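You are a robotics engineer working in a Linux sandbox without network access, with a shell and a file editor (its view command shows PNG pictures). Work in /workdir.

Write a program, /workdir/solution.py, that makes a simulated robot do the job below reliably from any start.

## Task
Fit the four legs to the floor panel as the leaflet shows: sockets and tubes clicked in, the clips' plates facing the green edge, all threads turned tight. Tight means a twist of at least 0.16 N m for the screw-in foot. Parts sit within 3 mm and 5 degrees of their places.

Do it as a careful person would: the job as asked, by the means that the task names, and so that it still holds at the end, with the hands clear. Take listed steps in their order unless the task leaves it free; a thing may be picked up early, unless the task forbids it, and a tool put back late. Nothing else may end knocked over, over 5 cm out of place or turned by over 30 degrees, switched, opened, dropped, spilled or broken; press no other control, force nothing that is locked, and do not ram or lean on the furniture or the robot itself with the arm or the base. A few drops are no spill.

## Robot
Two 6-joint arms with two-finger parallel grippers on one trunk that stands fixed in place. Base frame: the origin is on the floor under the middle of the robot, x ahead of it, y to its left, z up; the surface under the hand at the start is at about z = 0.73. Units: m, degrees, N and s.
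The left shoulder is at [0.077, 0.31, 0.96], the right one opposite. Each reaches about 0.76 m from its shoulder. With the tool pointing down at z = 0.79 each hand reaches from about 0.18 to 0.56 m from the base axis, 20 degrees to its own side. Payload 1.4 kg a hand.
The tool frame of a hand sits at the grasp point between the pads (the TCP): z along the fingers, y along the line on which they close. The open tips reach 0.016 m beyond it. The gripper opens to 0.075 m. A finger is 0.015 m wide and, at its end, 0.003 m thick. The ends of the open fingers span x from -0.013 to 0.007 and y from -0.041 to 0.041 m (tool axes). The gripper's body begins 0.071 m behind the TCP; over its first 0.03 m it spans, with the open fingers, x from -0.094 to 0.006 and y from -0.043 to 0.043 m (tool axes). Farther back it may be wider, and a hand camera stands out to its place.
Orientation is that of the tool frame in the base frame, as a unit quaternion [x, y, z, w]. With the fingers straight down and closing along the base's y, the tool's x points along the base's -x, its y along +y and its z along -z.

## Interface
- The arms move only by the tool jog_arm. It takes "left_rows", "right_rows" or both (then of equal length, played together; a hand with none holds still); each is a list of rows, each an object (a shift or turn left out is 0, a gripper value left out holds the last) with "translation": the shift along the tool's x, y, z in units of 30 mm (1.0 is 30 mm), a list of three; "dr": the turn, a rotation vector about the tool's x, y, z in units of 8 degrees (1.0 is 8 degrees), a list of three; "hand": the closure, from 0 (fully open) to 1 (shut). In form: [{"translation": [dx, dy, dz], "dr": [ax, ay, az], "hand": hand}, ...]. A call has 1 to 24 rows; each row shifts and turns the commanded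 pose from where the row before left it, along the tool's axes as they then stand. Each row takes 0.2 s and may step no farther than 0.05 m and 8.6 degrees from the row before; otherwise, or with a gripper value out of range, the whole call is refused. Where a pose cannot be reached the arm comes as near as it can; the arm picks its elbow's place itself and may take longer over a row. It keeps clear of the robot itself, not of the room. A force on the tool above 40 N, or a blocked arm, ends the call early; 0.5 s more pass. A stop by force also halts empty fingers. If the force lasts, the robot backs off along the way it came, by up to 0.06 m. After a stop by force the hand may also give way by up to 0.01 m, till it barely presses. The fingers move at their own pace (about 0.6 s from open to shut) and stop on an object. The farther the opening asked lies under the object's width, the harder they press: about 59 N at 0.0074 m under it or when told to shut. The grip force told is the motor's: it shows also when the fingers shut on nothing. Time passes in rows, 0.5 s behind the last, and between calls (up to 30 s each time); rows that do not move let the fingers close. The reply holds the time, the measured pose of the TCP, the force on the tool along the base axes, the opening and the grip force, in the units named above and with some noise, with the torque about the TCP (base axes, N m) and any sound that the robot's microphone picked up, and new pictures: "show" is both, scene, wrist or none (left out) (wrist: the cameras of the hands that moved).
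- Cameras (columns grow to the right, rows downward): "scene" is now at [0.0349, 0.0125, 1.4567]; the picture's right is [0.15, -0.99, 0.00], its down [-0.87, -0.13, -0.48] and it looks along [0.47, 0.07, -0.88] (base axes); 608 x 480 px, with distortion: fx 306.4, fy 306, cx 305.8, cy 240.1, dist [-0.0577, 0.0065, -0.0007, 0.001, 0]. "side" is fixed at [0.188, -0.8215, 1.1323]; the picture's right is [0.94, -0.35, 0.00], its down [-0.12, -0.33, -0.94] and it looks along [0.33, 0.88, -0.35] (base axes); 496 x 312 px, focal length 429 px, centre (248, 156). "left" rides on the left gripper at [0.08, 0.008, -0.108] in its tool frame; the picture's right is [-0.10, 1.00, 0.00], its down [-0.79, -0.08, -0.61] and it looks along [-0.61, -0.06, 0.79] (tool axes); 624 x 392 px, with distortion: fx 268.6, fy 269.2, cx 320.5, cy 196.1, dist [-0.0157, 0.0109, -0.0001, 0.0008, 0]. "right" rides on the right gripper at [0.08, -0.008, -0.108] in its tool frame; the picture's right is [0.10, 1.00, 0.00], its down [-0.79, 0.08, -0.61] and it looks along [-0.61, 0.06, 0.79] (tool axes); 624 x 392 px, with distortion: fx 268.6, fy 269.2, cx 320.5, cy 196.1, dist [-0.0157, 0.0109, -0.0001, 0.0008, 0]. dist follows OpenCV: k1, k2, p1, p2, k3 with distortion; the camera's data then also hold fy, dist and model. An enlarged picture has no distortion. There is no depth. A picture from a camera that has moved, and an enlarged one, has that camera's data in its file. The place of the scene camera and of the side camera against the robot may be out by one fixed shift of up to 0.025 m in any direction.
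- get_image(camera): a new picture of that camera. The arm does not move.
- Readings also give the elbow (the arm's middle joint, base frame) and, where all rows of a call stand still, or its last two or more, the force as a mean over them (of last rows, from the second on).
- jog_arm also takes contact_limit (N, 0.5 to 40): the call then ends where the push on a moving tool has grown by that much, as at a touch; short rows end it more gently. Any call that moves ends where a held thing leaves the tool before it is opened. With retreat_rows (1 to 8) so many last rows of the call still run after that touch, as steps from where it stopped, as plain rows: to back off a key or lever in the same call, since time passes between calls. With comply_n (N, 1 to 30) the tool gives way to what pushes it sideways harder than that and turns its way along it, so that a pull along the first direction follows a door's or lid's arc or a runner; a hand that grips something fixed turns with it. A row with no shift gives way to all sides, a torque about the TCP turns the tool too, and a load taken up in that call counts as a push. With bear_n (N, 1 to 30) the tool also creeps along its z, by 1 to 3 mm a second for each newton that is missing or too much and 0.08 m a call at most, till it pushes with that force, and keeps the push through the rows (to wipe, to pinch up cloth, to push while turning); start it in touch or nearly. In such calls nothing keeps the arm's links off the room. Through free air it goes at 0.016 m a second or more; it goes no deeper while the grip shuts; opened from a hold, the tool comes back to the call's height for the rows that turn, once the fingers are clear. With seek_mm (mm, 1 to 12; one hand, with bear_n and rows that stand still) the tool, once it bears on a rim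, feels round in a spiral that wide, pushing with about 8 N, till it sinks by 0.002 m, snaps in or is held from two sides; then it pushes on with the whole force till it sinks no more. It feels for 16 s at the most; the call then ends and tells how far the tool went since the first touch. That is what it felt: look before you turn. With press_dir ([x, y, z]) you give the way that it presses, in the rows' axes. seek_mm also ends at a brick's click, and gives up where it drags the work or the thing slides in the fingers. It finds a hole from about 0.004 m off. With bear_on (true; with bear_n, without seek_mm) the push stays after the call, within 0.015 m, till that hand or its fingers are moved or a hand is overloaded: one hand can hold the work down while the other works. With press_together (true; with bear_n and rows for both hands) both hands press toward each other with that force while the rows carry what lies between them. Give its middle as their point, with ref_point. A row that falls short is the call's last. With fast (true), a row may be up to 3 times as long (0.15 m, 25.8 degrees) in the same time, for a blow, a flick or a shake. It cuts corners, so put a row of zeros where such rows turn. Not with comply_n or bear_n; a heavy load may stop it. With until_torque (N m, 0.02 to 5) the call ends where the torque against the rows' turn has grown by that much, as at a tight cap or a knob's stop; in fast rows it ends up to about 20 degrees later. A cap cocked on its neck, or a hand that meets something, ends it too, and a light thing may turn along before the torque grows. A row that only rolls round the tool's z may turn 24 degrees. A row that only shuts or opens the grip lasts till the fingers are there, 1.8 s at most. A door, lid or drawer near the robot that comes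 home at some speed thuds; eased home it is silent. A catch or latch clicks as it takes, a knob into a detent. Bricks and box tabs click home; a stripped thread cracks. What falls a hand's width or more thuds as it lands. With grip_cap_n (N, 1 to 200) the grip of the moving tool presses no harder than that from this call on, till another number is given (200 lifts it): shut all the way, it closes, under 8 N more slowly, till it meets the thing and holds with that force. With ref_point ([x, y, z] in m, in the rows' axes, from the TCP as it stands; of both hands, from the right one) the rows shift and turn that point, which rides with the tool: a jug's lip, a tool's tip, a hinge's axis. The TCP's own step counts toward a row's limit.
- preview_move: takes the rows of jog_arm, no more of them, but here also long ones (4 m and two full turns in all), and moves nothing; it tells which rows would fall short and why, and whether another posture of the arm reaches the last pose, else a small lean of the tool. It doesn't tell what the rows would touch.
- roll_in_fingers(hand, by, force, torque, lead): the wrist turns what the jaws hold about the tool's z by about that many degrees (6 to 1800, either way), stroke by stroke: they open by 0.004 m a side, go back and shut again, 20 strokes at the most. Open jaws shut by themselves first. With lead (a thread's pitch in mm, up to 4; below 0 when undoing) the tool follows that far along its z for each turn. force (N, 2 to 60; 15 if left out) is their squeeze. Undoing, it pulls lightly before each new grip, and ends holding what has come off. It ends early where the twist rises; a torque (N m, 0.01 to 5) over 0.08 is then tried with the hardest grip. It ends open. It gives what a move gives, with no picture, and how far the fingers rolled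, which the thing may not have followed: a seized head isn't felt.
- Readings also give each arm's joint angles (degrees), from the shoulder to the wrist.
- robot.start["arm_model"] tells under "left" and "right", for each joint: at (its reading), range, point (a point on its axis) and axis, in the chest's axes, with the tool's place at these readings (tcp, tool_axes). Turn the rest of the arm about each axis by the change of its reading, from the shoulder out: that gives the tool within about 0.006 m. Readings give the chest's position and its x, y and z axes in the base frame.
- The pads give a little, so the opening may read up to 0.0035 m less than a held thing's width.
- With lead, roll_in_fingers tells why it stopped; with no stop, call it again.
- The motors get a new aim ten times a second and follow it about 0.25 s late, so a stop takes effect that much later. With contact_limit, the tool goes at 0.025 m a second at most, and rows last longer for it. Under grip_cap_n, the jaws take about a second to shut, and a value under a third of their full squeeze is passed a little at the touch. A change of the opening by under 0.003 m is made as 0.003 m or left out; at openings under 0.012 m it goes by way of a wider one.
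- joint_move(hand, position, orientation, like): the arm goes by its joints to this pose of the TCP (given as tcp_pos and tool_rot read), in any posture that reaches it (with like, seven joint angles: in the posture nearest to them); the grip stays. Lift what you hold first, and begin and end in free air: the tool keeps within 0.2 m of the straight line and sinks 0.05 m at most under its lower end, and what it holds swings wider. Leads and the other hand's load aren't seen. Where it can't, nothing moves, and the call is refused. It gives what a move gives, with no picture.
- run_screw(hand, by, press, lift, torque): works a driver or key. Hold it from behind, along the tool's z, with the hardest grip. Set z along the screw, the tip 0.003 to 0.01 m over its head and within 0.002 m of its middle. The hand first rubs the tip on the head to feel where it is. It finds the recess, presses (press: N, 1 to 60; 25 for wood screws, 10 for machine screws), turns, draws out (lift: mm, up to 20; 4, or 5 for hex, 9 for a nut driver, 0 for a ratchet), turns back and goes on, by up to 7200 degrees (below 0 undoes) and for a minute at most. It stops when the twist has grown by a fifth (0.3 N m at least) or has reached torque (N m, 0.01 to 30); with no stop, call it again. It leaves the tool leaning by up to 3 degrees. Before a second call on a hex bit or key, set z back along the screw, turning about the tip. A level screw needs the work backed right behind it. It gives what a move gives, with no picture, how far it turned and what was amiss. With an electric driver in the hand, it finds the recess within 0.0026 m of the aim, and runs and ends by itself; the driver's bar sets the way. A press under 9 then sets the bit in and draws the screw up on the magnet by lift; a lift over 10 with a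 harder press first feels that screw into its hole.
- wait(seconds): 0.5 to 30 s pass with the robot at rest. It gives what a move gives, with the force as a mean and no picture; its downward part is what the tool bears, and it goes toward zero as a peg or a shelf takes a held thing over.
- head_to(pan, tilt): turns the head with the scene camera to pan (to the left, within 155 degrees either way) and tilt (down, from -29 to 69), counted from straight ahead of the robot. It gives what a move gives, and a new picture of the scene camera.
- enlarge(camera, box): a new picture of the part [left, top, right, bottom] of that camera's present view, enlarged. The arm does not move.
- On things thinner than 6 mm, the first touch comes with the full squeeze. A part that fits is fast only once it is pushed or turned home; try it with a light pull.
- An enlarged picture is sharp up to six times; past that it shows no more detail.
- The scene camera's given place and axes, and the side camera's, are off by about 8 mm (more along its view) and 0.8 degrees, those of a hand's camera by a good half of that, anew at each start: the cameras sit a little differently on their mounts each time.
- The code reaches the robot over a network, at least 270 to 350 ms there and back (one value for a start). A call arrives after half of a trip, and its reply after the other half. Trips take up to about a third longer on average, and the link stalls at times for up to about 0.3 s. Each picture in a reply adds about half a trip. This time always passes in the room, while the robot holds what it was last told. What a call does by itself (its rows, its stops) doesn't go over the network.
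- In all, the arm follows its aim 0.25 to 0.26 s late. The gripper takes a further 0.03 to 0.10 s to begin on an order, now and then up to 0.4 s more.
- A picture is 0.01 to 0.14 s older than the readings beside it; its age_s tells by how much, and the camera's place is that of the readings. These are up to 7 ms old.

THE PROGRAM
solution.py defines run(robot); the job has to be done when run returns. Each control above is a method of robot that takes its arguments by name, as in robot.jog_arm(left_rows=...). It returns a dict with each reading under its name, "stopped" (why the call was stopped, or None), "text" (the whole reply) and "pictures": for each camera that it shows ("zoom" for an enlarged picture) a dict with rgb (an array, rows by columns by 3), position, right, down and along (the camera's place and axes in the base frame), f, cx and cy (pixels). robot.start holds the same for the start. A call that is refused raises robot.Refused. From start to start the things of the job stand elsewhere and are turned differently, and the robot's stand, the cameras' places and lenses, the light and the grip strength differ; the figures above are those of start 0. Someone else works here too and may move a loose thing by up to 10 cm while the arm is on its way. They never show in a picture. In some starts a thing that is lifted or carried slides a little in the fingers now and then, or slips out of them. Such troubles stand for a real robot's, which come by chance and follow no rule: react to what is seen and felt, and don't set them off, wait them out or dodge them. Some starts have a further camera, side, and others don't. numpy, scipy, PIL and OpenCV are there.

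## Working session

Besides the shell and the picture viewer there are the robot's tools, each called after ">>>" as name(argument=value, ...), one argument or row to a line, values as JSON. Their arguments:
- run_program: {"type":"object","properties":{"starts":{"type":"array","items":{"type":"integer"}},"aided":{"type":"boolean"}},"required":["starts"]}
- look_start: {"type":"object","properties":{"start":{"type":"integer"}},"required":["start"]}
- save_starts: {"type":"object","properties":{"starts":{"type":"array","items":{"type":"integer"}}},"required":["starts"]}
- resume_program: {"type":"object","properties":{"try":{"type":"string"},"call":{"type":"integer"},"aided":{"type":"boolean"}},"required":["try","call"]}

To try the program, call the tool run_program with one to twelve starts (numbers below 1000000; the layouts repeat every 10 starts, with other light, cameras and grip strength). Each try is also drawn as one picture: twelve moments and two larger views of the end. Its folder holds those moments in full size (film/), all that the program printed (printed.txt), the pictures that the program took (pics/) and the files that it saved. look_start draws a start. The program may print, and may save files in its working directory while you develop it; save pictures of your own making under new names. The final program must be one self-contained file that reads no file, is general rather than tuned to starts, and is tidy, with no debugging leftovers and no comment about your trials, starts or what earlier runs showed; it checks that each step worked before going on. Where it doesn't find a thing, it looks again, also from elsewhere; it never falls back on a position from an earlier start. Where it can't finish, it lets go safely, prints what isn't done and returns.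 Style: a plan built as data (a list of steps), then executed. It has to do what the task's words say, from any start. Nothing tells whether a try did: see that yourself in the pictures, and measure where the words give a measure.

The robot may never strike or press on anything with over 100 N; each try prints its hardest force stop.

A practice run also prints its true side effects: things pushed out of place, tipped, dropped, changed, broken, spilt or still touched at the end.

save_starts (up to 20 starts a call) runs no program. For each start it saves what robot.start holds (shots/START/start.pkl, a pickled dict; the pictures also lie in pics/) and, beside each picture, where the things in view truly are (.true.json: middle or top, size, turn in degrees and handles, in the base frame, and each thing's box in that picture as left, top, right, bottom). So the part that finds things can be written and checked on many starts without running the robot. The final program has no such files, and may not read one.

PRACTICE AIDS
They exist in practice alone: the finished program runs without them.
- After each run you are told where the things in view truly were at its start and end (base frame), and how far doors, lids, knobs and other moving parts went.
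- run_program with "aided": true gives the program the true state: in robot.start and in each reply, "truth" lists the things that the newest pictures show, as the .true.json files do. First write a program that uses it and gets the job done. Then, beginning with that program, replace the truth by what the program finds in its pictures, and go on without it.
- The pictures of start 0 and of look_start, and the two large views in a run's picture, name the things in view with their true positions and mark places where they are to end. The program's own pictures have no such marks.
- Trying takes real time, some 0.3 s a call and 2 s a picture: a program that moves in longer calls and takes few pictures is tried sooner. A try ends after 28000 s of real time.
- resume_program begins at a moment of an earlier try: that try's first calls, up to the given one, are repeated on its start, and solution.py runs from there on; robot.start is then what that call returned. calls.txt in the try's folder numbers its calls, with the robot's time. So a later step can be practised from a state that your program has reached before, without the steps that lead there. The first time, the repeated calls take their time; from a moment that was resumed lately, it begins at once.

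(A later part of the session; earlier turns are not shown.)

```bash
cd /workdir; cat src/e_arm.py
```

```text
# --------------------------------------------------------------------------------------
# One arm: where it truly is, and how to move it
# --------------------------------------------------------------------------------------

STIFFNESS = np.array([80, 80, 80, 10, 10, 10.0])    # N m / rad
USUAL_LAG = np.array([[0.35, 1.4, 0.7, 0.7, 0.55, 0.55], [0.35, 1.05, 0.7, 0.6, 0.55, 0.55]]) * DEG     # back, forth
ROW_SHIFT, ROW_TURN = 0.048, 8.3 * DEG


class Trouble(Exception):
    """A step went wrong; what is known of the bench may be out of date."""


class Calibration:
    """The true poses of the tool and its camera for given joint readings, learnt from the camera's fixes.

    The unknowns are the pose of the robot's base, an offset for each joint and the camera's mount.
    """
    PRIOR = np.concatenate([[0.015] * 3, np.array([0.5, 0.5, 1, 0.7, 1, 1, 3, 3, 3]) * DEG, [0.005] * 3, [0.45 * DEG] * 3])
    PLAY = spread(0.8 * MM, 0.2)                    # what the model leaves unexplained

    def __init__(self, side, base, mount):
        self.side, self.base, self.mount = side, base, mount
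        self.x = np.zeros(18)
        self.covariance = np.diag(self.PRIOR ** 2)
        self.fixes = []
        self.mount_fix = None
        self.local = np.eye(4)

    def _tool(self, q, x):
        return nudged(self.base, x[:6]) @ forward(self.side, q + x[6:12])

    def _camera(self, q, x):
        return self._tool(q, x) @ nudged(self.mount, x[12:])

    def tool(self, q):
        return self.local @ self._tool(q, self.x)

    def camera(self, q):
        return self.local @ self._camera(q, self.x)

    def lens(self):
        """The camera's pose in the tool's frame."""
        return nudged(self.mount, self.x[12:])

    def joints(self, T):
        q, room = solve_joints(self.side, inverse(self.local @ nudged(self.base, self.x[:6])) @ T)
        q = q - self.x[6:12]
        return q, np.minimum(room, np.minimum(q - JOINT_LOW, JOINT_HIGH - q).min(-1))

    def skeleton(self, q):
        points, _, T = chain(self.side, q + self.x[6:12])
        base = self.local @ nudged(self.base, self.x[:6])
        return apply(base, points), base @ T

    def doubt(self, q, pivot):
        """Covariance of the camera's pose, as a shift of the pivot and a turn about it."""
        camera = self._camera(q, self.x)
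        J = np.stack([mismatch(camera, self._camera(q, self.x + 1e-5 * e), pivot) for e in np.eye(18)], 1) / 1e-5
        return J @ self.covariance @ J.T + self.PLAY

    def learn_mount(self, lens, covariance):
        self.mount_fix = (lens, np.linalg.cholesky(np.linalg.inv(covariance)).T)
        self._solve()

    def learn(self, q, camera, pivot, covariance):
        self.fixes = self.fixes[:6] + self.fixes[6:][-24:]
        self.fixes.append((q, camera, pivot, np.linalg.cholesky(np.linalg.inv(covariance + 3 * self.PLAY)).T))
        self._solve()
        rest = mismatch(self._camera(q, self.x), camera, pivot)
        self.local = turned_about(np.eye(4), pivot, 3 * self.PLAY @ np.linalg.solve(3 * self.PLAY + covariance, rest))

    def _solve(self):
        fixes = [np.array(column) for column in zip(*self.fixes)]

        def errors(x):
            out = [x / self.PRIOR]
            if self.mount_fix:
                lens, weight = self.mount_fix
                out.append(weight @ mismatch(nudged(self.mount, x[12:]), lens, np.zeros(3)))
            if fixes:
                q, cameras, pivots, weights = fixes
                e = (weights @ mismatch(self._camera(q, x), cameras, pivots)[..., None])[..., 0]
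                out.append((e * trust[:, None]).ravel())
            return np.concatenate(out)

        trust = np.ones(len(self.fixes))
        for _ in range(3):
            now = errors(self.x)
            J = np.stack([errors(self.x + 1e-6 * e) - now for e in np.eye(18)], 1) / 1e-6
            self.covariance = np.linalg.inv(J.T @ J)
            self.x = self.x - self.covariance @ J.T @ now
            if len(trust) > 3:
                trust = 1 / np.hypot(1, norm(errors(self.x)[-6 * len(trust):].reshape(-1, 6), axis=1) / trust / 4)


class Arm:
    """Moves one arm. The joints are soft and stick, so each aim leads the wanted angle by the friction's lag."""

    def __init__(self, robot, side, base):
        self.robot, self.side = robot, side
        self.reply = self.q = self.width = self.picture = None
        self._read(robot.start)
        mount = inverse(forward(side, self.q)) @ stated_camera(robot.start["pictures"][side])
        self.model = Calibration(side, base, mount)
        self.aim, self.goal = self.q.copy(), self.q.copy()
        self.drag = np.zeros(6)                     # the way each joint last moved
        self.lag = USUAL_LAG.copy()
        self.load = np.zeros(6)                     # joint torques that press on the work
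        self.opening = OPEN
        self.held, self.grip = None, None           # the part in the fingers and its pose in the tool's frame
        self.clicked = False                        # whether a part has been heard to snap in
        self.in_step = False                        # whether the aim is exactly the robot's commanded pose

    def _read(self, reply):
        j, m = np.radians(reply[f"{self.side}_joint angles"]), MIRROR[self.side]
        q = np.array([m * j[0], j[1], j[3], j[4], m * (j[5] - np.pi / 2), m * j[6]])
        miss = reply[f"{self.side}_tcp_pos"] - forward(self.side, q)[:3, 3]
        q[:3] += np.linalg.lstsq(jacobian(self.side, q)[:3, :3], miss, rcond=0.02)[0]
        self.reply, self.q, self.width = reply, q, reply[f"{self.side}_width"]
        self.picture = reply.get("pictures", {}).get(self.side)

    @property
    def tool(self):
        return self.model.tool(self.q)

    @property
    def wanted(self):
        return self.model.tool(self.goal)

    def balls(self, q, width=None, loaded=True):
        """Centres and radii of the balls that make up the arm, its hand and what it holds."""
        joints, T = self.model.skeleton(q)
        hand = hand_balls(self.width if width is None else width)
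        if self.held and loaded:
            part = PART_BALLS[self.held.kind]
            hand = np.concatenate([hand, np.column_stack([apply(self.grip, part[:, :3]), part[:, 3]])])
        links, radii = link_balls(joints)
        return np.concatenate([apply(T, hand[:, :3]), links], -2), np.concatenate([hand[:, 3], radii])

    def jump(self, q):
        """Goes to joint angles q by the robot's own planner; this also makes the commanded pose known again."""
        T = forward(self.side, q)
        self._read(self.robot.joint_move(hand=self.side, position=T[:3, 3].tolist(),
                                         orientation=Rotation.from_matrix(T[:3, :3]).as_quat().tolist()))
        self.aim, self.goal = q.copy(), q.copy()
        self.drag, self.load, self.in_step = np.zeros(6), np.zeros(6), True

    def _regain_aim(self):
        """After a stop the robot has an aim of its own choosing; the motors' torques tell it roughly."""
        wrench = np.concatenate([self.reply[f"{self.side}_wrist_force"], self.reply[f"{self.side}_torque"]])
        self.aim, self.goal = self.q - jacobian(self.side, self.q).T @ wrench / STIFFNESS, self.q.copy()
        self.drag, self.load, self.in_step = np.zeros(6), np.zeros(6), False

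    def _rows(self, aims, openings):
        rows, last = [], self.aim
        for aim, opening in zip(aims, openings):
            for count in itertools.count(1):
                between_aims = np.linspace(last, aim, count + 1)
                poses = forward(self.side, between_aims)
                steps = between(poses[:-1], poses[1:])
                if norm(steps[:, :3], axis=1).max() < ROW_SHIFT and norm(steps[:, 3:], axis=1).max() < ROW_TURN:
                    break
            rows += [(a, {"translation": (s[:3] / 0.03).tolist(), "dr": (s[3:] / (8 * DEG)).tolist(),
                          "hand": float(np.clip(1 - opening / OPEN, 0, 1))}) for a, s in zip(between_aims[1:], steps)]
            last = aim
        return rows

    def send(self, aims, openings=None, show=False, **options):
        """Plays joint aims as rows. Raises Trouble, with the arm at rest, where the robot ends the call early."""
        rows = self._rows(aims, [self.opening] * len(aims) if openings is None else openings)
        calls = np.array_split(np.arange(len(rows)), -(-len(rows) // 24))
        for call in calls:
            extra = {"show": "wrist"} if show and call is calls[-1] else {}
            reply = self.robot.jog_arm(**{f"{self.side}_rows": [rows[i][1] for i in call]}, **extra, **options)
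            self._read(reply)
            self.aim, self.opening = rows[call[-1]][0], OPEN * (1 - rows[call[-1]][1]["hand"])
            self.clicked |= any(word in str(reply.get("heard")) for word in ("snap", "click"))
            short = [str(value) for key, value in reply.items() if "out of reach" in key]
            if reply["stopped"] or short:
                self._regain_aim()
                raise Trouble(f"the {self.side} arm stopped: {reply['stopped'] or short[0]}")

    def _weight(self, q):
        """The shoulder's friction grows with the reach."""
        reach = 0.264 * np.sin(q[1]) + 0.252 * np.sin(q[1] + q[2] - 14 * DEG)
        return np.array([1, np.clip(reach / 0.4, 0.4, 1.5), 1, 1, 1, 1])

    def _lead(self, q):
        back, forth = self.lag * self._weight(q)
        return (forth - back) / 2 + (forth + back) / 2 * self.drag

    def aims_for(self, path, loads=None):
        """Joint aims that take the arm along a path of joint angles, with the given joint torques on the work."""
        aims = []
        for i, q in enumerate(path):
            self.drag = np.clip(self.drag + (q - self.goal) / (0.04 * DEG), -1, 1)
            self.goal = np.array(q)
            self.load = self.load if loads is None else loads[i]
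            aims.append(q + self._lead(q) + self.load / STIFFNESS)
        return aims

    def follow(self, path, rest=2, **options):
        aims = self.aims_for(path)
        self.send(aims + aims[-1:] * rest, **options)

    def _learn_lag(self, before):
        """After a slow move in free air: the lag of each joint that was driven is what it still trails by."""
        for j in np.flatnonzero(abs(self.drag) == 1):
            way = int(self.drag[j] > 0)
            trail = (self.aim[j] - self.q[j]) * self.drag[j] / self._weight(self.q)[j]
            moved = (self.q[j] - before[j]) * self.drag[j] > 0.12 * DEG
            if moved or trail > self.lag[way, j]:
                self.lag[way, j] += 0.4 * np.clip(trail - self.lag[way, j], -0.6 * DEG, 0.6 * DEG)
        self.lag = np.clip(self.lag, 0.4 * USUAL_LAG, 2 * USUAL_LAG)

    def nudge(self, step):
        """Moves the joints by a small step from where they are; those with none are left slack."""
        before = self.q
        self.goal, self.drag = self.q + step, np.sign(step)
        self.follow([self.goal])
        self._learn_lag(before)

    def line_to(self, T, step=0.012):
        """Joint angles along the straight way from the wanted pose to pose T."""
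        start = self.wanted
        way = between(start, T)
        count = int(max(norm(way[:3]), norm(way[3:]) * 0.15) / step) + 1
        q, room = self.model.joints(np.array([nudged(start, way * (i + 1) / count) for i in range(count)]))
        if room.min() < 0:
            raise Trouble(f"the {self.side} arm cannot reach that far")
        return q

    def glide(self, T, step=0.012, **options):
        self.follow(self.line_to(T, step), **options)

    def point_jacobian(self, q, point):
        """How a point in the tool's frame moves in the board's frame with each joint (3, 6)."""
        return (apply(self.model.tool(q + 1e-5 * np.eye(6)), point) - apply(self.model.tool(q), point)).T / 1e-5

    def settle(self, T, point=PAD, within=1.5 * MM, above=0.0, tries=2):
        """Brings a point in the tool's frame to its place at pose T, in free air.

        With above, it stops that much short, so that the shoulder alone will lower it there. The big joints slip
        too far at a time, so the last of the error is taken up by the wrist. Returns the error that is left.
        """
        q, room = self.model.joints(T)
        if room < 0:
            raise Trouble(f"the {self.side} arm cannot reach that far")
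        J = self.point_jacobian(q, point)
        level = (np.eye(3) - np.outer(J[:, 1] / J[2, 1], EZ))[:2] if above else np.eye(3)[:2]
        q[1] += above / J[2, 1]
        for attempt in range(tries + 1):
            step = q - self.q
            miss, sunk, turned = level @ J @ step, J[2] @ step, norm(between(self.tool, self.model.tool(q))[3:])
            if attempt == tries or (norm(miss) < within and abs(sunk) < max(2.5 * MM, within) and turned < 1.3 * DEG):
                break
            if abs(sunk) < 2 * MM and abs(step[1:3]).max() < 1.2 * DEG and turned < 1.0 * DEG:
                step[1:3] = 0
            step *= abs(step) > np.array([0.3, 0.2, 0.3, 0, 0, 0.7]) * DEG
            step[3:5] += np.linalg.lstsq(level @ J[:, 3:5], miss - level @ J @ step, rcond=0.1)[0].clip(-DEG, DEG)
            step[3:5] *= abs(step[3:5]) * norm(J[:, 3:5], axis=0) > 0.5 * within
            self.nudge(step)
        return norm(miss)

    def lower(self, point, z):
        """Lowers a point in the tool's frame to height z by the shoulder alone, so that no other joint slips."""
        step = np.eye(6)[1] * (z - apply(self.tool, point)[2]) / self.point_jacobian(self.q, point)[2, 1]
        self.goal, self.drag = self.q.copy(), np.zeros(6)
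        self.follow(self.q + np.linspace(0.25, 1, 4)[:, None] * step)

    def bearing(self, point):
        """The joint torques with which a point in the tool's frame presses down by one newton."""
        return -self.point_jacobian(self.goal, point)[2]

    def bear(self, T, point, force):
        """Goes straight to pose T while the push at the point grows to the force."""
        path = self.line_to(T, 0.006)
        aims = self.aims_for(path, np.linspace(self.load, self.bearing(point) * force, len(path) + 1)[1:])
        self.send(aims + aims[-1:] * 2)

    def push(self, point, forces):
        """Presses down at the point with one force after the other, a row each."""
        self.send(self.aims_for([self.goal] * len(forces), np.outer(forces, self.bearing(point))))

    def relax(self):
        """Takes all load off the joints, so that nothing springs when the fingers open."""
        for _ in range(2 if self.load.any() else 1):
            self.load = np.zeros(6)
            self.nudge(np.zeros(6))

    def grasp(self, opening, force=200):
        """Moves the fingers, with the arm at rest."""
        self.send([self.aim] * 3, [opening] * 3, grip_cap_n=force)
```

```bash
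cd /workdir; cat src/f_move.py
```

```text
# --------------------------------------------------------------------------------------
# Getting about and looking
# --------------------------------------------------------------------------------------

def park_joints(side):
    azimuth = -MIRROR[side] * 80 * DEG
    return solve_joints(side, pose(tool_axes(azimuth, 10 * DEG), ARM_BASE[side] + heading(azimuth) * 0.28 + EZ * 0.04))[0]


HEAD_LOOKS = ((0, 58), (14, 52), (-14, 64))         # pan, tilt
CLOSE_REACHES = np.array([4, 2.5, 1.5, 1, 0.7]) * MM


def gap_between(centres, radii, others, other_radii):
    gaps = norm(centres[..., :, None, :] - others[..., None, :, :], axis=-1) - radii[:, None] - other_radii
    return gaps.min((-1, -2))


class Cell:
    """The robot at its bench: both arms, the head's camera and what is known of the parts."""

    def __init__(self, robot):
        self.robot = robot
        self.arms = {side: Arm(robot, side, np.eye(4)) for side in SIDES}
        self.bench = None
        self.head_frame = None                      # the base frame in the board's frame, as the head's camera has it
        self.random = np.random.default_rng(0)

    def other(self, arm):
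        return self.arms[SIDES[arm.side == SIDES[0]]]

    # ---- ways through free air

    def _way(self, arm, corners_, width):
        """Samples a path through joint angles; returns them, the gap at each and the motion between them."""
        path = [corners_[0][None]]
        for a, b in zip(corners_, corners_[1:]):
            path.append(np.linspace(a, b, int(abs(b - a).max() / (5 * DEG)) + 3)[1:])
        path = np.concatenate(path)
        centres, radii = arm.balls(path, width)
        gaps = self.bench.gap(centres, radii)
        others, other_radii = self.other(arm).balls(self.other(arm).q)
        if norm(centres[:, -10:, None] - others[-10:], axis=-1).min() < 0.45:
            gaps = np.minimum(gaps, gap_between(centres, radii, others, other_radii))
        return path, gaps, norm(np.diff(centres, axis=0), axis=-1).max(1)

    def route(self, arm, q, width):
        """The quickest clear path to joint angles q, in rows that are the shorter the closer things are."""
        def raised(joints):
            T = arm.model.tool(joints)
            inward = unit((apply(arm.model.base, ARM_BASE[arm.side]) - T[:3, 3]) * [1, 1, 0])
            moves = [EZ * 0.05, EZ * 0.11, EZ * 0.05 + inward * 0.04, EZ * 0.12 + inward * 0.07, -T[:3, 2] * 0.07]
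            options, room = arm.model.joints(pose(p=np.array(moves)) @ T)
            return [[]] + [[option] for option in options[room > 3 * DEG]]

        ups, downs = raised(arm.goal), raised(q)
        high = np.array([(arm.goal[0] + q[0]) / 2, 5 * DEG, 85 * DEG, 55 * DEG, 0, (arm.goal[5] + q[5]) / 2])
        rounds = [[[]], [a + b for a, b in zip(ups[1:], downs[1:])], [a + b for a in ups for b in downs],
                  [a + [high] + b for a in ups for b in downs]]
        best = (np.inf, None, None, 0)
        for vias in rounds:
            for via in vias:
                path, gaps, moves = self._way(arm, [arm.goal, *via, q], width)
                travelled = np.concatenate([[0], np.cumsum(moves)])
                needed = np.minimum(np.minimum(gaps[0] + 0.25 * travelled, gaps[-1] + 0.25 * (travelled[-1] - travelled)), 0.02)
                lack = max(0, (needed - 3 * MM - gaps).max())
                times = np.concatenate([[0], np.cumsum(moves / np.clip(np.minimum(gaps[1:], gaps[:-1]), 0.012, 0.055))])
                cost = times[-1] + 3000 * lack
                if cost < best[0] and (lack == 0 or gaps[1:-1].min() > min(gaps[0], gaps[-1], 6 * MM) - MM):
                    best = (cost, path, times, lack)
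            if best[1] is not None and best[3] == 0:
                break
        _, path, times, _ = best
        if path is None:
            raise Trouble(f"no clear way for the {arm.side} arm")
        ticks = np.linspace(0, times[-1], int(times[-1]) + 2)
        ticks = np.concatenate([ticks[1:-1], [ticks[-1] - 0.3 * ticks[1]], ticks[-1:]])
        return np.stack([np.interp(ticks, times, column) for column in path.T], 1)

    def travel(self, arm, q, opening=None, **options):
        if abs(q - arm.goal).max() > 20 * DEG:
            arm.model.local = np.eye(4)
        path = self.route(arm, q, None if opening is None else max(arm.width, opening))
        arm.opening = arm.opening if opening is None else opening
        arm.follow(path, **options)

    def travel_to(self, arm, T, **options):
        self.park(self.other(arm))
        q, room = arm.model.joints(T)
        if room < 0:
            raise Trouble(f"the {arm.side} arm cannot reach that far")
        self.travel(arm, q, **options)

    def draw_back(self, arm):
        """Draws the hand a little away from whatever it is at: back along the fingers, or else upward."""
        for T in (arm.wanted @ shift(0, 0, -0.04), shift(0, 0, 0.04) @ arm.wanted):
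            if arm.model.joints(T)[1] > DEG:
                arm.glide(T)
                return

    def park(self, arm):
        q = park_joints(arm.side)
        if abs(arm.goal - q).max() > DEG:
            self.travel(arm, q, rest=0)
        if not arm.in_step:
            arm.jump(q)

    # ---- the hands' cameras

    def hide_hand(self, view, arm):
        """Hides the hand that carries the view's camera."""
        tool = view.camera @ inverse(arm.model.lens())
        view.hide([apply(tool, piece) for piece in hand_pieces(arm.width)], int(view.focal[0] / 130) + 1)
        return view

    def hide_parts(self, view, keep=(), within=np.inf):
        """Hides the parts that are within so far of the camera, but for those to keep."""
        for part in self.bench.parts:
            ahead = (part.middle - view.eye) @ view.camera[:3, 2]
            if part not in keep and ahead > 0.05 and norm(part.middle - view.eye) < within:
                view.hide(part.pieces, int(view.focal[0] * (3 if part.state == "held" else 1.5) * MM / ahead) + 1)
        return view

    def wrist_view(self, arm):
        if arm.picture is None:
            arm.send([arm.aim] * 2, show=True)
        if arm.held and arm.held.state == "held":
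            arm.held.pose = arm.tool @ arm.grip
        return self.hide_hand(View(arm.picture, arm.model.camera(arm.q)), arm)

    def close_view(self, arm, part):
        """An enlarged picture of a part from the hand's camera."""
        view = self.wrist_view(arm)
        pixels = view.project(apply(part.pose, part.shape.points))
        low, high = pixels.min(0), pixels.max(0)
        half = view.size * np.clip(((high - low) / view.size).max() * 1.5, 1 / 6, 1) / 2
        middle = np.clip((low + high) / 2, half, view.size - half)
        box = np.round(np.concatenate([middle - half, middle + half])).astype(int).tolist()
        return self.hide_hand(View(self.robot.enlarge(camera=arm.side, box=box)["pictures"]["zoom"], view.camera), arm)

    def fix_mount(self, arm):
        """Finds the camera's true place on the hand from the outline of the open fingers."""
        view = View(arm.picture, arm.model.mount)
        fits = [fit(Fingers(arm.width), view, pose(p=view.camera[:3, 2] * depth), spread(0.005, 0.45), (16, 10, 6, 3, 2),
                    pivot=view.eye, in_pixels=True, expected=np.eye(4)) for depth in (0, -0.008, 0.008)]
        best = max(fits, key=lambda found: found.edges.support)
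        if best.edges.support > 0.72:
            arm.model.learn_mount(inverse(best.pose) @ arm.model.mount, spread(0.4 * MM, 3.0))
        return best.edges.support > 0.72

    def fix(self, arm, leg=None):
        """Corrects where the hand is from the woodwork in its picture, and from what stands on the given leg.

        Returns whether that worked.
        """
        bench, view = self.bench, self.wrist_view(arm)
        pivot = apply(arm.tool, EZ * 0.04)
        doubt = arm.model.doubt(arm.q, pivot)
        size = np.sqrt(np.trace(doubt[:3, :3])) + 0.15 * np.sqrt(np.trace(doubt[3:, 3:]))
        if size > 0.012:
            search_camera(view, bench.panel, pivot, np.sqrt(doubt[0, 0]), np.sqrt(doubt[3, 3]) / DEG)
        standing = [part for part in bench.parts if part.leg == leg and part.state == "fitted" and part.kind in ("socket", "tube")]
        landmarks = []
        if standing:
            own_view = self.hide_parts(view.copy(), standing, norm(standing[0].middle - view.eye) + 0.01)
            landmarks = [(own_view, LEG if len(standing) > 1 else SHAPES["socket"], shift(*LEG_PLACES[leg], PANEL_TOP))]
        self.hide_parts(view)
        usual = (12, 8, 5, 3, 2) if size > 0.005 else (6, 4, 2.5, 2)
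        for play, reaches in ((0.5 * MM, usual), (4 * MM, (16, 12, 8, 5, 3, 2))):
            trial = view.copy()
            panel, covariance, fixed, top = locate_camera(trial, bench.panel, pivot, 4 * doubt + spread(0.002, 0.5), play, reaches, landmarks)
            if fixed.hit.sum() + top.hit.sum() > 30 and all(len(edges.hit) < 25 or edges.support > 0.45 for edges in (fixed, top)):
                arm.model.learn(arm.q, trial.camera, pivot, covariance)
                bench.move_panel(panel)
                return True
        return False

    def sight(self, arm, part):
        """Finds a part's exact pose with the hand's camera. Returns whether it is about where it was thought to be."""
        view = self.hide_parts(self.close_view(arm, part), [part], norm(part.middle - arm.model.camera(arm.q)[:3, 3]))
        doubt = spread([0.003, 0.003, 0.0015], [3, 3, 10]) if part.leg is None else spread([0.001, 0.001, 0.003], [2, 2, 6])
        found = fit(part.shape, view, part.pose, doubt, CLOSE_REACHES)
        if part.kind == "tube" and part.leg is None:
            turned = fit(part.shape, view, found.pose @ END_FOR_END, doubt, CLOSE_REACHES[2:])
            if turned.edges.share(CREASE, STRIPE) > found.edges.share(CREASE, STRIPE) + 0.15:
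                found = turned
        if found.edges.support < 0.45:
            return False
        change, part.pose = mismatch(part.pose, found.pose, part.middle), found.pose
        return norm(change[:3]) < 0.009 and norm(change[3:]) < 12 * DEG

    def look_in_hand(self, arm):
        """Finds how the held part lies in the fingers. Returns how far its leading end has shifted."""
        part, before = arm.held, arm.grip
        view = self.close_view(arm, part)
        view.camera = arm.model.lens()
        found = fit(part.shape, view, before, spread([0.003, 0.001, 0.003], [1.5, 5, 3]), CLOSE_REACHES, PAD)
        if found.edges.support < 0.7:
            slides = corners((-0.006, 0, 0.006), (-0.006, 0, 0.006), np.arange(-24, 25, 12) * DEG)
            starts = [turned_about(before, PAD, np.array([x, 0, z, 0, turn, 0])) for x, z, turn in slides]
            starts.sort(key=lambda T: -fit(part.shape, view, T, spread([0.003, 0.001, 0.003], [1, 6, 3]), CLOSE_REACHES[:2], PAD).edges.support)
            others = [fit(part.shape, view, T, spread([0.004, 0.001, 0.004], [1.5, 8, 5]), [4 * MM, *CLOSE_REACHES], PAD) for T in starts[:4]]
            best = max(others, key=lambda other: other.edges.support)
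            found = best if best.edges.support > found.edges.support + 0.08 else found
        if found.edges.support < 0.4:
            raise Trouble(f"the {part.kind} is not to be made out in the fingers")
        arm.grip = found.pose
        tip = EZ * SEATS[part.kind].tip
        return norm(apply(arm.grip, tip) - apply(before, tip))

    def look_down(self, arm, x, y, lean=0, turn=0, tilt=0, reach=None):
        """Holds the open hand over the bench, toward the place x, y, and takes a picture."""
        shoulder = apply(arm.model.base, ARM_BASE[arm.side])
        toward, m = np.array([x, y]) - shoulder[:2], -MIRROR[arm.side]
        azimuth = np.arctan2(toward[1], toward[0])
        axes = tool_axes(azimuth, lean * DEG) @ rot(EX * m * tilt * DEG) @ rot(EZ * m * turn * DEG)
        place = shoulder + heading(azimuth) * (reach or np.clip(norm(toward), 0.3, 0.45)) - EZ * 0.025
        self.travel_to(arm, pose(axes, place), opening=OPEN, show=True, rest=3)

    def calibrate(self, arm):
        """Shows the board to the hand's camera from several postures."""
        mounted = False
        for y, reach, lean, turn, tilt in ((0.2, 0.37, 0, 0, 0), (0.05, 0.42, 5, -60, 20), (0.25, 0.40, 5, 60, -15),
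                                           (0.05, 0.48, 25, 0, 0), (0.3, 0.36, -10, -20, 10), (0.15, 0.4, 0, 30, 0)):
            if not mounted or len(arm.model.fixes) < 4:
                self.look_down(arm, 0, -MIRROR[arm.side] * y, lean, turn, tilt, reach)
                mounted = mounted or self.fix_mount(arm)
                self.fix(arm)
        if len(arm.model.fixes) < 2:
            raise Trouble(f"the {arm.side} hand's camera cannot make out the board")
        self.bench.base = nudged(arm.model.base, arm.model.x[:6])

    # ---- the head's camera

    def find_board(self):
        for side, arm in self.arms.items():
            arm.jump(park_joints(side))
        for pan, tilt in HEAD_LOOKS:
            picture = self.robot.head_to(pan=pan, tilt=tilt)["pictures"]["scene"]
            view = View(picture, stated_camera(picture))
            board = search_board(view)
            if board is None:
                continue
            view.camera = inverse(board) @ view.camera
            if locate_camera(view, np.eye(4), EZ * 0.75, spread(0.02, 2), 0.002, (5, 3, 2))[2].support > 0.35:
                self.head_frame = view.camera @ inverse(stated_camera(picture))
                board = inverse(self.head_frame)
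                base = inverse(pose(rot(EZ * np.arctan2(board[1, 0], board[0, 0])), apply(board, EZ * 0.75) * [1, 1, 0]))
                self.bench = Bench(base)
                for arm in self.arms.values():
                    arm.model.base = base
                return
        raise Trouble("the kit's board is not to be seen")

    def head_view(self, pan, tilt):
        """A sharp view of the whole bench, put together from enlarged pictures; it also tells where the panel lies."""
        bench, picture = self.bench, self.robot.head_to(pan=pan, tilt=tilt)["pictures"]["scene"]
        overview = View(picture, self.head_frame @ stated_camera(picture))
        locate_camera(overview, bench.panel, EZ * 0.75, spread(0.008, 1), 0.002, (6, 4, 3, 2))
        zone = overview.project(corners((TABLE[0], 0.235), TABLE[2:4], (TABLE_TOP, 0.775)))
        low, high = np.maximum(zone.min(0), 0), np.minimum(zone.max(0), overview.size)
        size = overview.size / 4.8
        xs, ys = (np.linspace(a, b - n, int(np.ceil((b - a - 8) / (n - 8)))) for a, b, n in zip(low, high, size))
        boxes = [np.round([x, y, x + size[0], y + size[1]]).astype(int).tolist() for x, y in itertools.product(xs, ys)]
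        view = stitched(overview, [self.robot.enlarge(camera="scene", box=box)["pictures"]["zoom"] for box in boxes])
        for start in (bench.panel, search_panel(view)):
            trial = self.hide_parts(view.copy())
            panel, _, fixed, top = locate_camera(trial, start, EZ * 0.75, spread(0.004, 0.4), 0.006, (18, 10, 6, 3, 2))
            if min(fixed.support, top.support) > 0.45:
                bench.move_panel(panel)
                return view.copy(camera=trial.camera)
        raise Trouble("the panel is not to be made out")

    # ---- taking stock

    def check_legs(self, view):
        """Sees what is on each leg, save for sockets and tubes that have clicked in."""
        bench, finder = self.bench, Finder(view.copy(), self.bench.panel)
        for kind, leg in reversed(ORDER):
            part, carrier = bench.on_leg(kind, leg), SEATS[kind].carrier
            if (carrier is None or bench.fitted(carrier, leg)) and not (kind in ("socket", "tube") and bench.fitted(kind, leg)):
                guess = finder.seated(kind, bench.seat(kind, leg))
                if guess.score > (0.4 if part else 0.6):
                    if part is None:
                        part = Part(kind, guess.pose, "placed", leg)
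                        bench.parts.append(part)
                    part.pose = guess.pose
                    part.state = part.state if bench.looks_home(part) else "placed"
                elif part and part.state != "fitted":
                    bench.parts.remove(part)
            if bench.on_leg(kind, leg):
                finder.claim(SHAPES[kind], bench.on_leg(kind, leg).pose)

    def search(self, view):
        """Adds the parts that are missing and show in the view."""
        finder = Finder(view, self.bench.panel)
        for part in self.bench.parts:
            if (part.middle - view.eye) @ view.camera[:3, 2] > 0.05:
                finder.claim(part.shape, part.pose)
        for guess in sorted(finder.search(), key=lambda g: -g.score):
            if self.bench.missing(guess.kind) > 0:
                self.bench.parts.append(Part(guess.kind, guess.pose))

    def survey(self):
        """Takes stock of the bench anew with the head's camera, turning the head for what is missing."""
        bench, seen = self.bench, False
        for arm in self.arms.values():
            self.park(arm)
        for pan, tilt in HEAD_LOOKS:
            if not seen or any(bench.missing(kind) > 0 for kind in SEATS):
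                try:
                    view = self.head_view(pan, tilt)
                except Trouble:
                    continue
                if not seen:
                    bench.parts = [part for part in bench.parts if part.state != "loose"]
                    self.check_legs(view)
                self.search(view)
                seen = True
        if not seen:
            raise Trouble("the panel is not to be made out")

    def sweep(self, kind):
        """Looks for a missing part from close by, with the hands' cameras."""
        for arm, y, (x, lean) in itertools.product(self.arms.values(), (0.08, 0.28, 0.48), ((-0.2, -15), (0.05, 5))):
            if not self.bench.loose(kind):
                self.look_down(arm, x, -MIRROR[arm.side] * y, lean)
                self.fix(arm)
                self.search(self.wrist_view(arm))
```

```bash
cd /workdir; cat src/g_plan.py
```

```text
# --------------------------------------------------------------------------------------
# Choosing grasps, and resting places where one grasp cannot do it all
# --------------------------------------------------------------------------------------

STAND_OFF = 0.048                                   # the hand looks at a part from this far back
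MOST_DEFLECTION = 20 * DEG                          # of a joint, in a short push
MOVE_COST = 10.0
ENTRIES = [(room * MM, shift(0, aside * MM, -short * MM), cost) for room, aside, short, cost in (
    (7, 0, 0, 0), (4, 0, 0, 1), (4, 0, 4, 1.8), (4, 3, 0, 2), (4, -3, 0, 2), (4, 7, 0, 4), (4, -7, 0, 4))]


@dataclass
class Grasp:
    """The tool's pose in a part's frame. On a round part it may be spun about the part's axis."""
    tool: np.ndarray
    width: float
    cost: float = 0.0
    seats: bool = True                              # whether the part can be put on its leg with it

    @property
    def lean(self):
        """From along the part's axis; above zero the hand's camera sees the part's side."""
        return np.arctan2(-self.tool[2, 0], -self.tool[2, 2])


def grasps_of(kind, *groups):
    """The grasps at each (place in mm, width, cost, seats, leans, azimuths) in which the hand clears the part."""
    shape, grasps = SHAPES[kind], []
    for place, width, cost, seats, leans, azimuths in groups:
        for lean, azimuth in itertools.product(leans, azimuths):
            tool = pose(tool_axes(azimuth * DEG, lean * DEG), np.array(place) * MM) @ shift(*-PAD)
            spread_out, shut = hand_balls((width + 14) * MM), hand_balls(width * MM)
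            way_in = np.array([tool @ shift(0, 0, -back) for back in np.linspace(0, STAND_OFF, 13)])
            if ((shape.distance(apply(way_in, spread_out[:, :3])) - spread_out[:, 3]).min() > 0.8 * MM
                    and (shape.distance(apply(tool, shut[:, :3])) - shut[:, 3]).min() > -0.8 * MM):
                grasps.append(Grasp(tool, width * MM, cost, seats))
    return grasps


ALL_LEANS = [*range(-170, -60, 10), *range(-60, 60, 5), *range(60, 181, 10)]
RING_AZIMUTHS = [base + turn for base in (0, 180) for turn in (0, -20, 20, -38, 38)]
GRASPS = {
    "socket": grasps_of("socket", ((0, 0, 20), 41, 0, True, ALL_LEANS, [0]), ((0, 0, 2), 56, 3, False, ALL_LEANS, [0])),
    "tube": grasps_of("tube", *(((0, 0, z), 32, cost, z > 40, ALL_LEANS, [0])
                                for z, cost in ((20, 0.3), (34, 0.2), (48, 0.2), (62, 0.1), (77, 0), (85, 0.5)))),
    "foot": grasps_of("foot", *(((0, 0, z), width, cost, z > 0, ALL_LEANS, [0])
                                for z, width, cost in ((9, 46.5, 0), (2, 46.5, 0.3), (14, 46.5, 0.3), (-16, 19.4, 0.5)))),
    "clip": grasps_of("clip", ((0, 0, 15), 39.8, 0, True, (-10, 0, 10), RING_AZIMUTHS),
                      ((0, 0, 17), 39.8, 0.2, True, (-35, -22, 22, 32, 40, 46), RING_AZIMUTHS),
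                      ((0, 0, 9), 39.8, 1, False, range(-130, 131, 20), (0, 180)),
                      *(((-9, y, 17), 49.5, 2, False, (-110, -90, -70, -35, -20, 0, 20, 32, 40, 46, 70, 90, 110), (90, -90))
                        for y in (-12, 12))),
}


def spins_of(kind, step):
    return pose(rot(np.arange(0, 360, step)[:, None] * DEG * EZ)) if SHAPES[kind].round else np.eye(4)[None]


def torque_per_newton(side, q):
    """The joint torques that press straight down at the TCP."""
    return -jacobian(side, q)[..., 2, :]


def firmest_push(side, q):
    return MOST_DEFLECTION / abs(torque_per_newton(side, q) / STIFFNESS).max(-1)


def weigh_entries(bench, arm, tools, width, part, lift):
    """For each tool pose, the cost of getting the fingers there and away again, and the entry that does it best.

    An entry is the room left for each finger and an offset of the hand. A loose part may be taken less deeply or
    off its middle, and a lying tube rolls aside.
    """
    loose = part is not None and part.state == "loose"
    count = 7 if loose and part.kind == "tube" and abs(part.pose[2, 2]) < 0.3 else 5 if loose else 2
    costs, chosen = np.full(len(tools), np.inf), np.zeros(len(tools), int)
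    unsettled = np.arange(len(tools))
    for number, (room, offset, cost) in enumerate(ENTRIES[:count]):
        unsettled = unsettled[costs[unsettled] > cost + 0.3]
        if len(unsettled):
            at = tools[unsettled] @ offset
            way = [at @ shift(0, 0, -back) for back in (0, 0.018, STAND_OFF)] + [shift(0, 0, up) @ at for up in (lift / 2, lift)]
            q, joint_room = arm.model.joints(np.array(way))
            centres, radii = arm.balls(q, width + 2 * room, loaded=False)
            gap = bench.gap(centres, radii + np.clip(0.3 * radii - 0.5 * MM, 0, 5 * MM), [part], 0.008).min(0)
            reached = joint_room.min(0) > 2.5 * DEG
            total = np.where(reached & (gap > 0.7 * MM), cost + 3 * np.maximum(1.25 - gap / (4 * MM), 0) ** 2, np.inf)
            chosen[unsettled[total < costs[unsettled]]] = number
            costs[unsettled] = np.minimum(costs[unsettled], total)
            unsettled = unsettled[reached & (gap > -0.012)]
    return costs, chosen


class Options:
    """What it costs each arm to take or leave a part at one pose, with each grasp and spin.

    The costs start out hopeful; check() adds what it takes to keep clear of the things round about.
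    """

    def __init__(self, bench, kind, place, grasps, arms, part=None, seated=False, step=15):
        self.bench, self.place, self.grasps, self.arms, self.part = bench, place, grasps, arms, part
        self.lift = 0.0 if seated and part else SEATS[kind].depth + 0.012 if seated else 0.04
        tools = (place @ spins_of(kind, step))[None] @ np.array([grasp.tool for grasp in grasps])[:, None]
        lean = angle(tools[..., :3, 2], -EZ)
        extremes = np.array([[89, 0, -122], [-76, 0, -84], [-3, 10, 0], [-3, -10, 0]]) * MM
        lowest = (apply(tools, extremes)[..., 2] - [0.02, 0.02, 0, 0]).min(-1)
        usable = (lean < 80 * DEG) & (lowest > TABLE_TOP + 0.003)
        own = np.array([grasp.cost for grasp in grasps])[:, None] + (3 if seated else 1.2) * (lean / (45 * DEG)) ** 2
        if seated:
            usable &= np.array([grasp.seats for grasp in grasps])[:, None]
            own += np.array([2.0 * (-58 * DEG < grasp.lean < -18 * DEG) for grasp in grasps])[:, None]
        self.tools, self.costs = tools, np.full((len(arms),) + lean.shape, np.inf)
        for costs, arm in zip(self.costs, arms):
            q, room = arm.model.joints(tools[usable])
            cost = np.where(room > 3.5 * DEG, own[usable] + 3 * np.maximum(1 - room / (16 * DEG), 0) ** 2, np.inf)
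            cost += 0.5 * (q[:, 5] / 1.5) ** 2 + 0.5 * q[:, 4] ** 2
            if seated and kind in ("socket", "tube"):
                reached = np.isfinite(cost)
                cost[reached] += np.clip((40 - firmest_push(arm.side, q[reached])) / 3, 0, 20 if part else 5)
            costs[usable] = cost
        self.cost = self.costs.min(-1)
        self.checked = ~np.isfinite(self.cost)

    def check(self, a, g):
        if not self.checked[a, g]:
            costs = self.costs[a, g]
            spins = np.flatnonzero(np.isfinite(costs))
            costs[spins] += weigh_entries(self.bench, self.arms[a], self.tools[g, spins], self.grasps[g].width, self.part, self.lift)[0]
            self.cost[a, g], self.checked[a, g] = costs.min(), True

    def best(self, bias=0.0):
        """The arm, grasp and tool pose that cost least, with a bias for each."""
        while True:
            total = self.costs + bias
            a, g, spin = np.unravel_index(total.argmin(), total.shape)
            if not np.isfinite(total[a, g, spin]):
                raise Trouble("the hand has no room for that grasp")
            if self.checked[a, g]:
                return self.arms[a], self.grasps[g], self.tools[g, spin]
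            self.check(a, g)


def resting_places(bench, kind, lying):
    """Poses, spread over the flat and free places of the board and the panel, at which a part can be set down."""
    shape = SHAPES[kind]
    reach = 0.055 if lying and kind == "tube" else 0.034 if lying or kind == "clip" else 0.02
    places = corners(np.arange(-0.15, 0.171, 0.02), np.arange(-0.42, 0.421, 0.02), [0])
    under = ground(places[:, None] + np.concatenate([circle(r, 0, 20) for r in (reach, reach / 2, 0)]), bench.panel, holes=True)
    round_about = ground(places[:, None] + circle(max(reach, 0.035) + 0.01, 0), bench.panel)
    places[:, 2] = under[:, -1]
    places = places[(np.ptp(under, axis=1) == 0) & (round_about.max(1) <= places[:, 2])]
    free = bench.gap(places[:, None] + EZ * 0.025, np.zeros(1), (), 0.1, woodwork=False)
    merit = np.where(free > shape.radius * (lying or kind != "tube") + 0.025, free + 2 * (places[:, 2] - BOARD_TOP), -np.inf)
    if kind == "clip":
        axes = spun(EY * -90, 6) if lying else spun(EX * 0, 8)
    else:
        axes = tilted(({"socket": 109, "tube": 90, "foot": 93}[kind], 8)) if lying else tilted((0, 1))
    poses = []
    for _ in range(12 if len(axes) > 1 else 30):
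        if not np.isfinite(merit.max(initial=-np.inf)):
            break
        place = places[merit.argmax()]
        merit[norm(places - place, axis=1) < (0.09 if len(axes) > 1 else 0.05)] = -np.inf
        poses += [pose(R, place - R @ shape.middle * [1, 1, 0] - EZ * (shape.points @ R[2]).min()) for R in axes]
    return poses


@dataclass
class Move:
    part: Part
    arm: Arm
    grasp: Grasp
    place: np.ndarray                               # where it is set down on the way; None: it goes to its leg
    cost: float


def cheapest_chain(sources, stations, goal, bias, direct):
    """The first move of the cheapest way, by up to three moves, from a source over stations to the goal."""
    stops, count = sources + stations + [goal], len(sources)
    table = np.array([stop.cost.ravel() for stop in stops], np.float32) + np.float32(bias / 2)
    hops = np.array([(table + row).min(1) for row in table]) + MOVE_COST
    hops[:, :count] = np.inf
    np.fill_diagonal(hops, np.inf)
    hops[:count, -1] += 0 if direct else np.inf
    while True:
        to_go, onward = np.append(np.full(len(stops) - 1, np.inf), 0), []
        for _ in range(3):
            onward.append((hops + to_go).argmin(1))
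            to_go = np.append((hops + to_go).min(1)[:-1], 0)
        chain_ = [int(to_go[:count].argmin())]
        if not np.isfinite(to_go[chain_[0]]):
            return None
        while chain_[-1] < len(stops) - 1:
            chain_.append(onward.pop()[chain_[-1]])
        ways = [np.unravel_index((table[i] + table[j]).argmin(), goal.cost.shape) for i, j in zip(chain_, chain_[1:])]
        doubtful = [(i, way) for way, *ends in zip(ways, chain_, chain_[1:]) for i in ends if not stops[i].checked[way]]
        if not doubtful:
            first, second, (a, g) = stops[chain_[0]], stops[chain_[1]], ways[0]
            return Move(first.part, goal.arms[a], goal.grasps[g], None if second is goal else second.place, to_go[chain_[0]])
        for i, way in doubtful:
            stops[i].check(*way)
        for i in {i for i, _ in doubtful}:
            table[i] = stops[i].cost.ravel() + bias / 2
            least = (table + table[i]).min(1) + MOVE_COST
            hops[i], hops[:, i] = (np.where(np.isfinite(line), least, np.inf) for line in (hops[i], hops[:, i]))


def plan_move(cell, parts, leg, dither=0.0, now=None, then=None):
    """The next move that brings one of these parts, all of one kind, toward the leg; None where there is no way.

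    With a bench as it will be then, the part is only set down where it can wait. Dither varies the choice.
    """
    kind, arms, now = parts[0].kind, list(cell.arms.values()), now or cell.bench
    bench, grasps = then or now, GRASPS[kind]
    bias = cell.random.uniform(0, dither, len(arms) * len(grasps))
    sources = [Options(now, kind, part.pose, grasps, arms, part, step=10) for part in parts]
    for source in sources:
        source.costs += cell.random.uniform(0, dither)
        source.cost = source.costs.min(-1)
    goal = Options(bench, kind, bench.seat(kind, leg), grasps, arms, seated=True)
    stations, move = [], cheapest_chain(sources, [], goal, bias, not then)
    for lying, good_enough in ((False, 2.3 * MOVE_COST), (True, 3.8 * MOVE_COST)):
        if move is None or move.cost > good_enough + dither:
            stations += [Options(bench, kind, place, grasps, arms, step=20) for place in resting_places(bench, kind, lying)]
            move = cheapest_chain(sources, stations, goal, bias, not then)
    return move


def plan_making_room(cell):
    """A move that takes a part from where the legs, once they stand, would keep the hands from it."""
    bench = cell.bench
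    for part in bench.parts:
        if part.state == "loose" and norm(part.middle[:2] - LEG_PLACES, axis=1).min() < 0.2:
            then = bench.ahead(part.kind)
            if plan_move(cell, [part], LAST_LEG, now=then) is None:
                move = plan_move(cell, [part], LAST_LEG, then=then)
                if move:
                    return move
    return None


def plan_next(cell, kind, leg, dither):
    """The next move toward having a part of this kind on the leg, if need be one that clears a neighbour away."""
    bench, parts = cell.bench, cell.bench.loose(kind)
    if not parts:
        raise Trouble(f"no loose {kind} is to be seen")
    in_the_way = [part for part in parts if bench.on_panel(part)]
    move = (in_the_way and plan_move(cell, in_the_way, leg, dither)) or plan_move(cell, parts, leg, dither)
    places = np.array([part.middle for part in parts] + [bench.seat(kind, leg)[:3, 3]])
    apart = {other: norm(other.middle - places, axis=1).min() for other in bench.parts if other.state == "loose" and other.kind != kind}
    for other in sorted(apart, key=apart.get):
        if move is None and apart[other] < 0.16:
            move = plan_move(cell, [other], LAST_LEG, dither, then=bench.ahead(other.kind))
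    if move is None:
        raise Trouble(f"no {kind} can be brought to leg {leg + 1}")
    return move


def plan_rest(cell, arm):
    """The nearest place at which the held part can be set down as it lies in the fingers."""
    kind, grasp = arm.held.kind, Grasp(inverse(arm.grip), arm.width)
    for lying in (False, True):
        for place in sorted(resting_places(cell.bench, kind, lying), key=lambda T: norm(T[:3, 3] - arm.tool[:3, 3])):
            with contextlib.suppress(Trouble):
                Options(cell.bench, kind, place, [grasp], [arm]).best()
                return place
    raise Trouble(f"there is no place to set the {kind} down")


def plan_strokes(cell, foot):
    """The arm and grasp with which a foot on its leg is best turned, and the spins at which a stroke begins and ends."""
    step, seat = 5 * DEG, cell.bench.seat("foot", foot.leg)
    best = (-np.inf,)
    for arm, grasp in itertools.product(cell.arms.values(), GRASPS["foot"]):
        if grasp.cost == 0 and -11 * DEG < grasp.lean < 51 * DEG:
            tools = seat @ spins_of("foot", 5) @ grasp.tool
            q, room = arm.model.joints(np.array([tools, shift(0, 0, -0.01) @ tools, tools @ shift(0, 0, -0.03)]))
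            good = (room[:2].min(0) > 7 * DEG) & (room[2] > 2 * DEG) & (q[0, :, 2] > 30 * DEG)
            if good.any():
                centres, radii = arm.balls(q[1, good], grasp.width + 0.018, loaded=False)
                good[good] = cell.bench.gap(centres, radii, [foot], 0.012) > 4 * MM
            for first in np.flatnonzero(good):
                length = int(np.append(np.roll(good, -first)[:25], False).argmin()) - 1
                spanned = np.roll(q[0], -first, 0)[:length + 1]
                merit = length * step - 2 * abs(grasp.lean) - 0.2 * abs(spanned[:, 5]).max()
                if length * step > 20 * DEG and merit > best[0]:
                    best = (merit, arm, grasp, (first + length) * step, first * step)
    if len(best) == 1:
        raise Trouble(f"no hand has room to turn the foot of leg {foot.leg + 1}")
    return best[1:]
```

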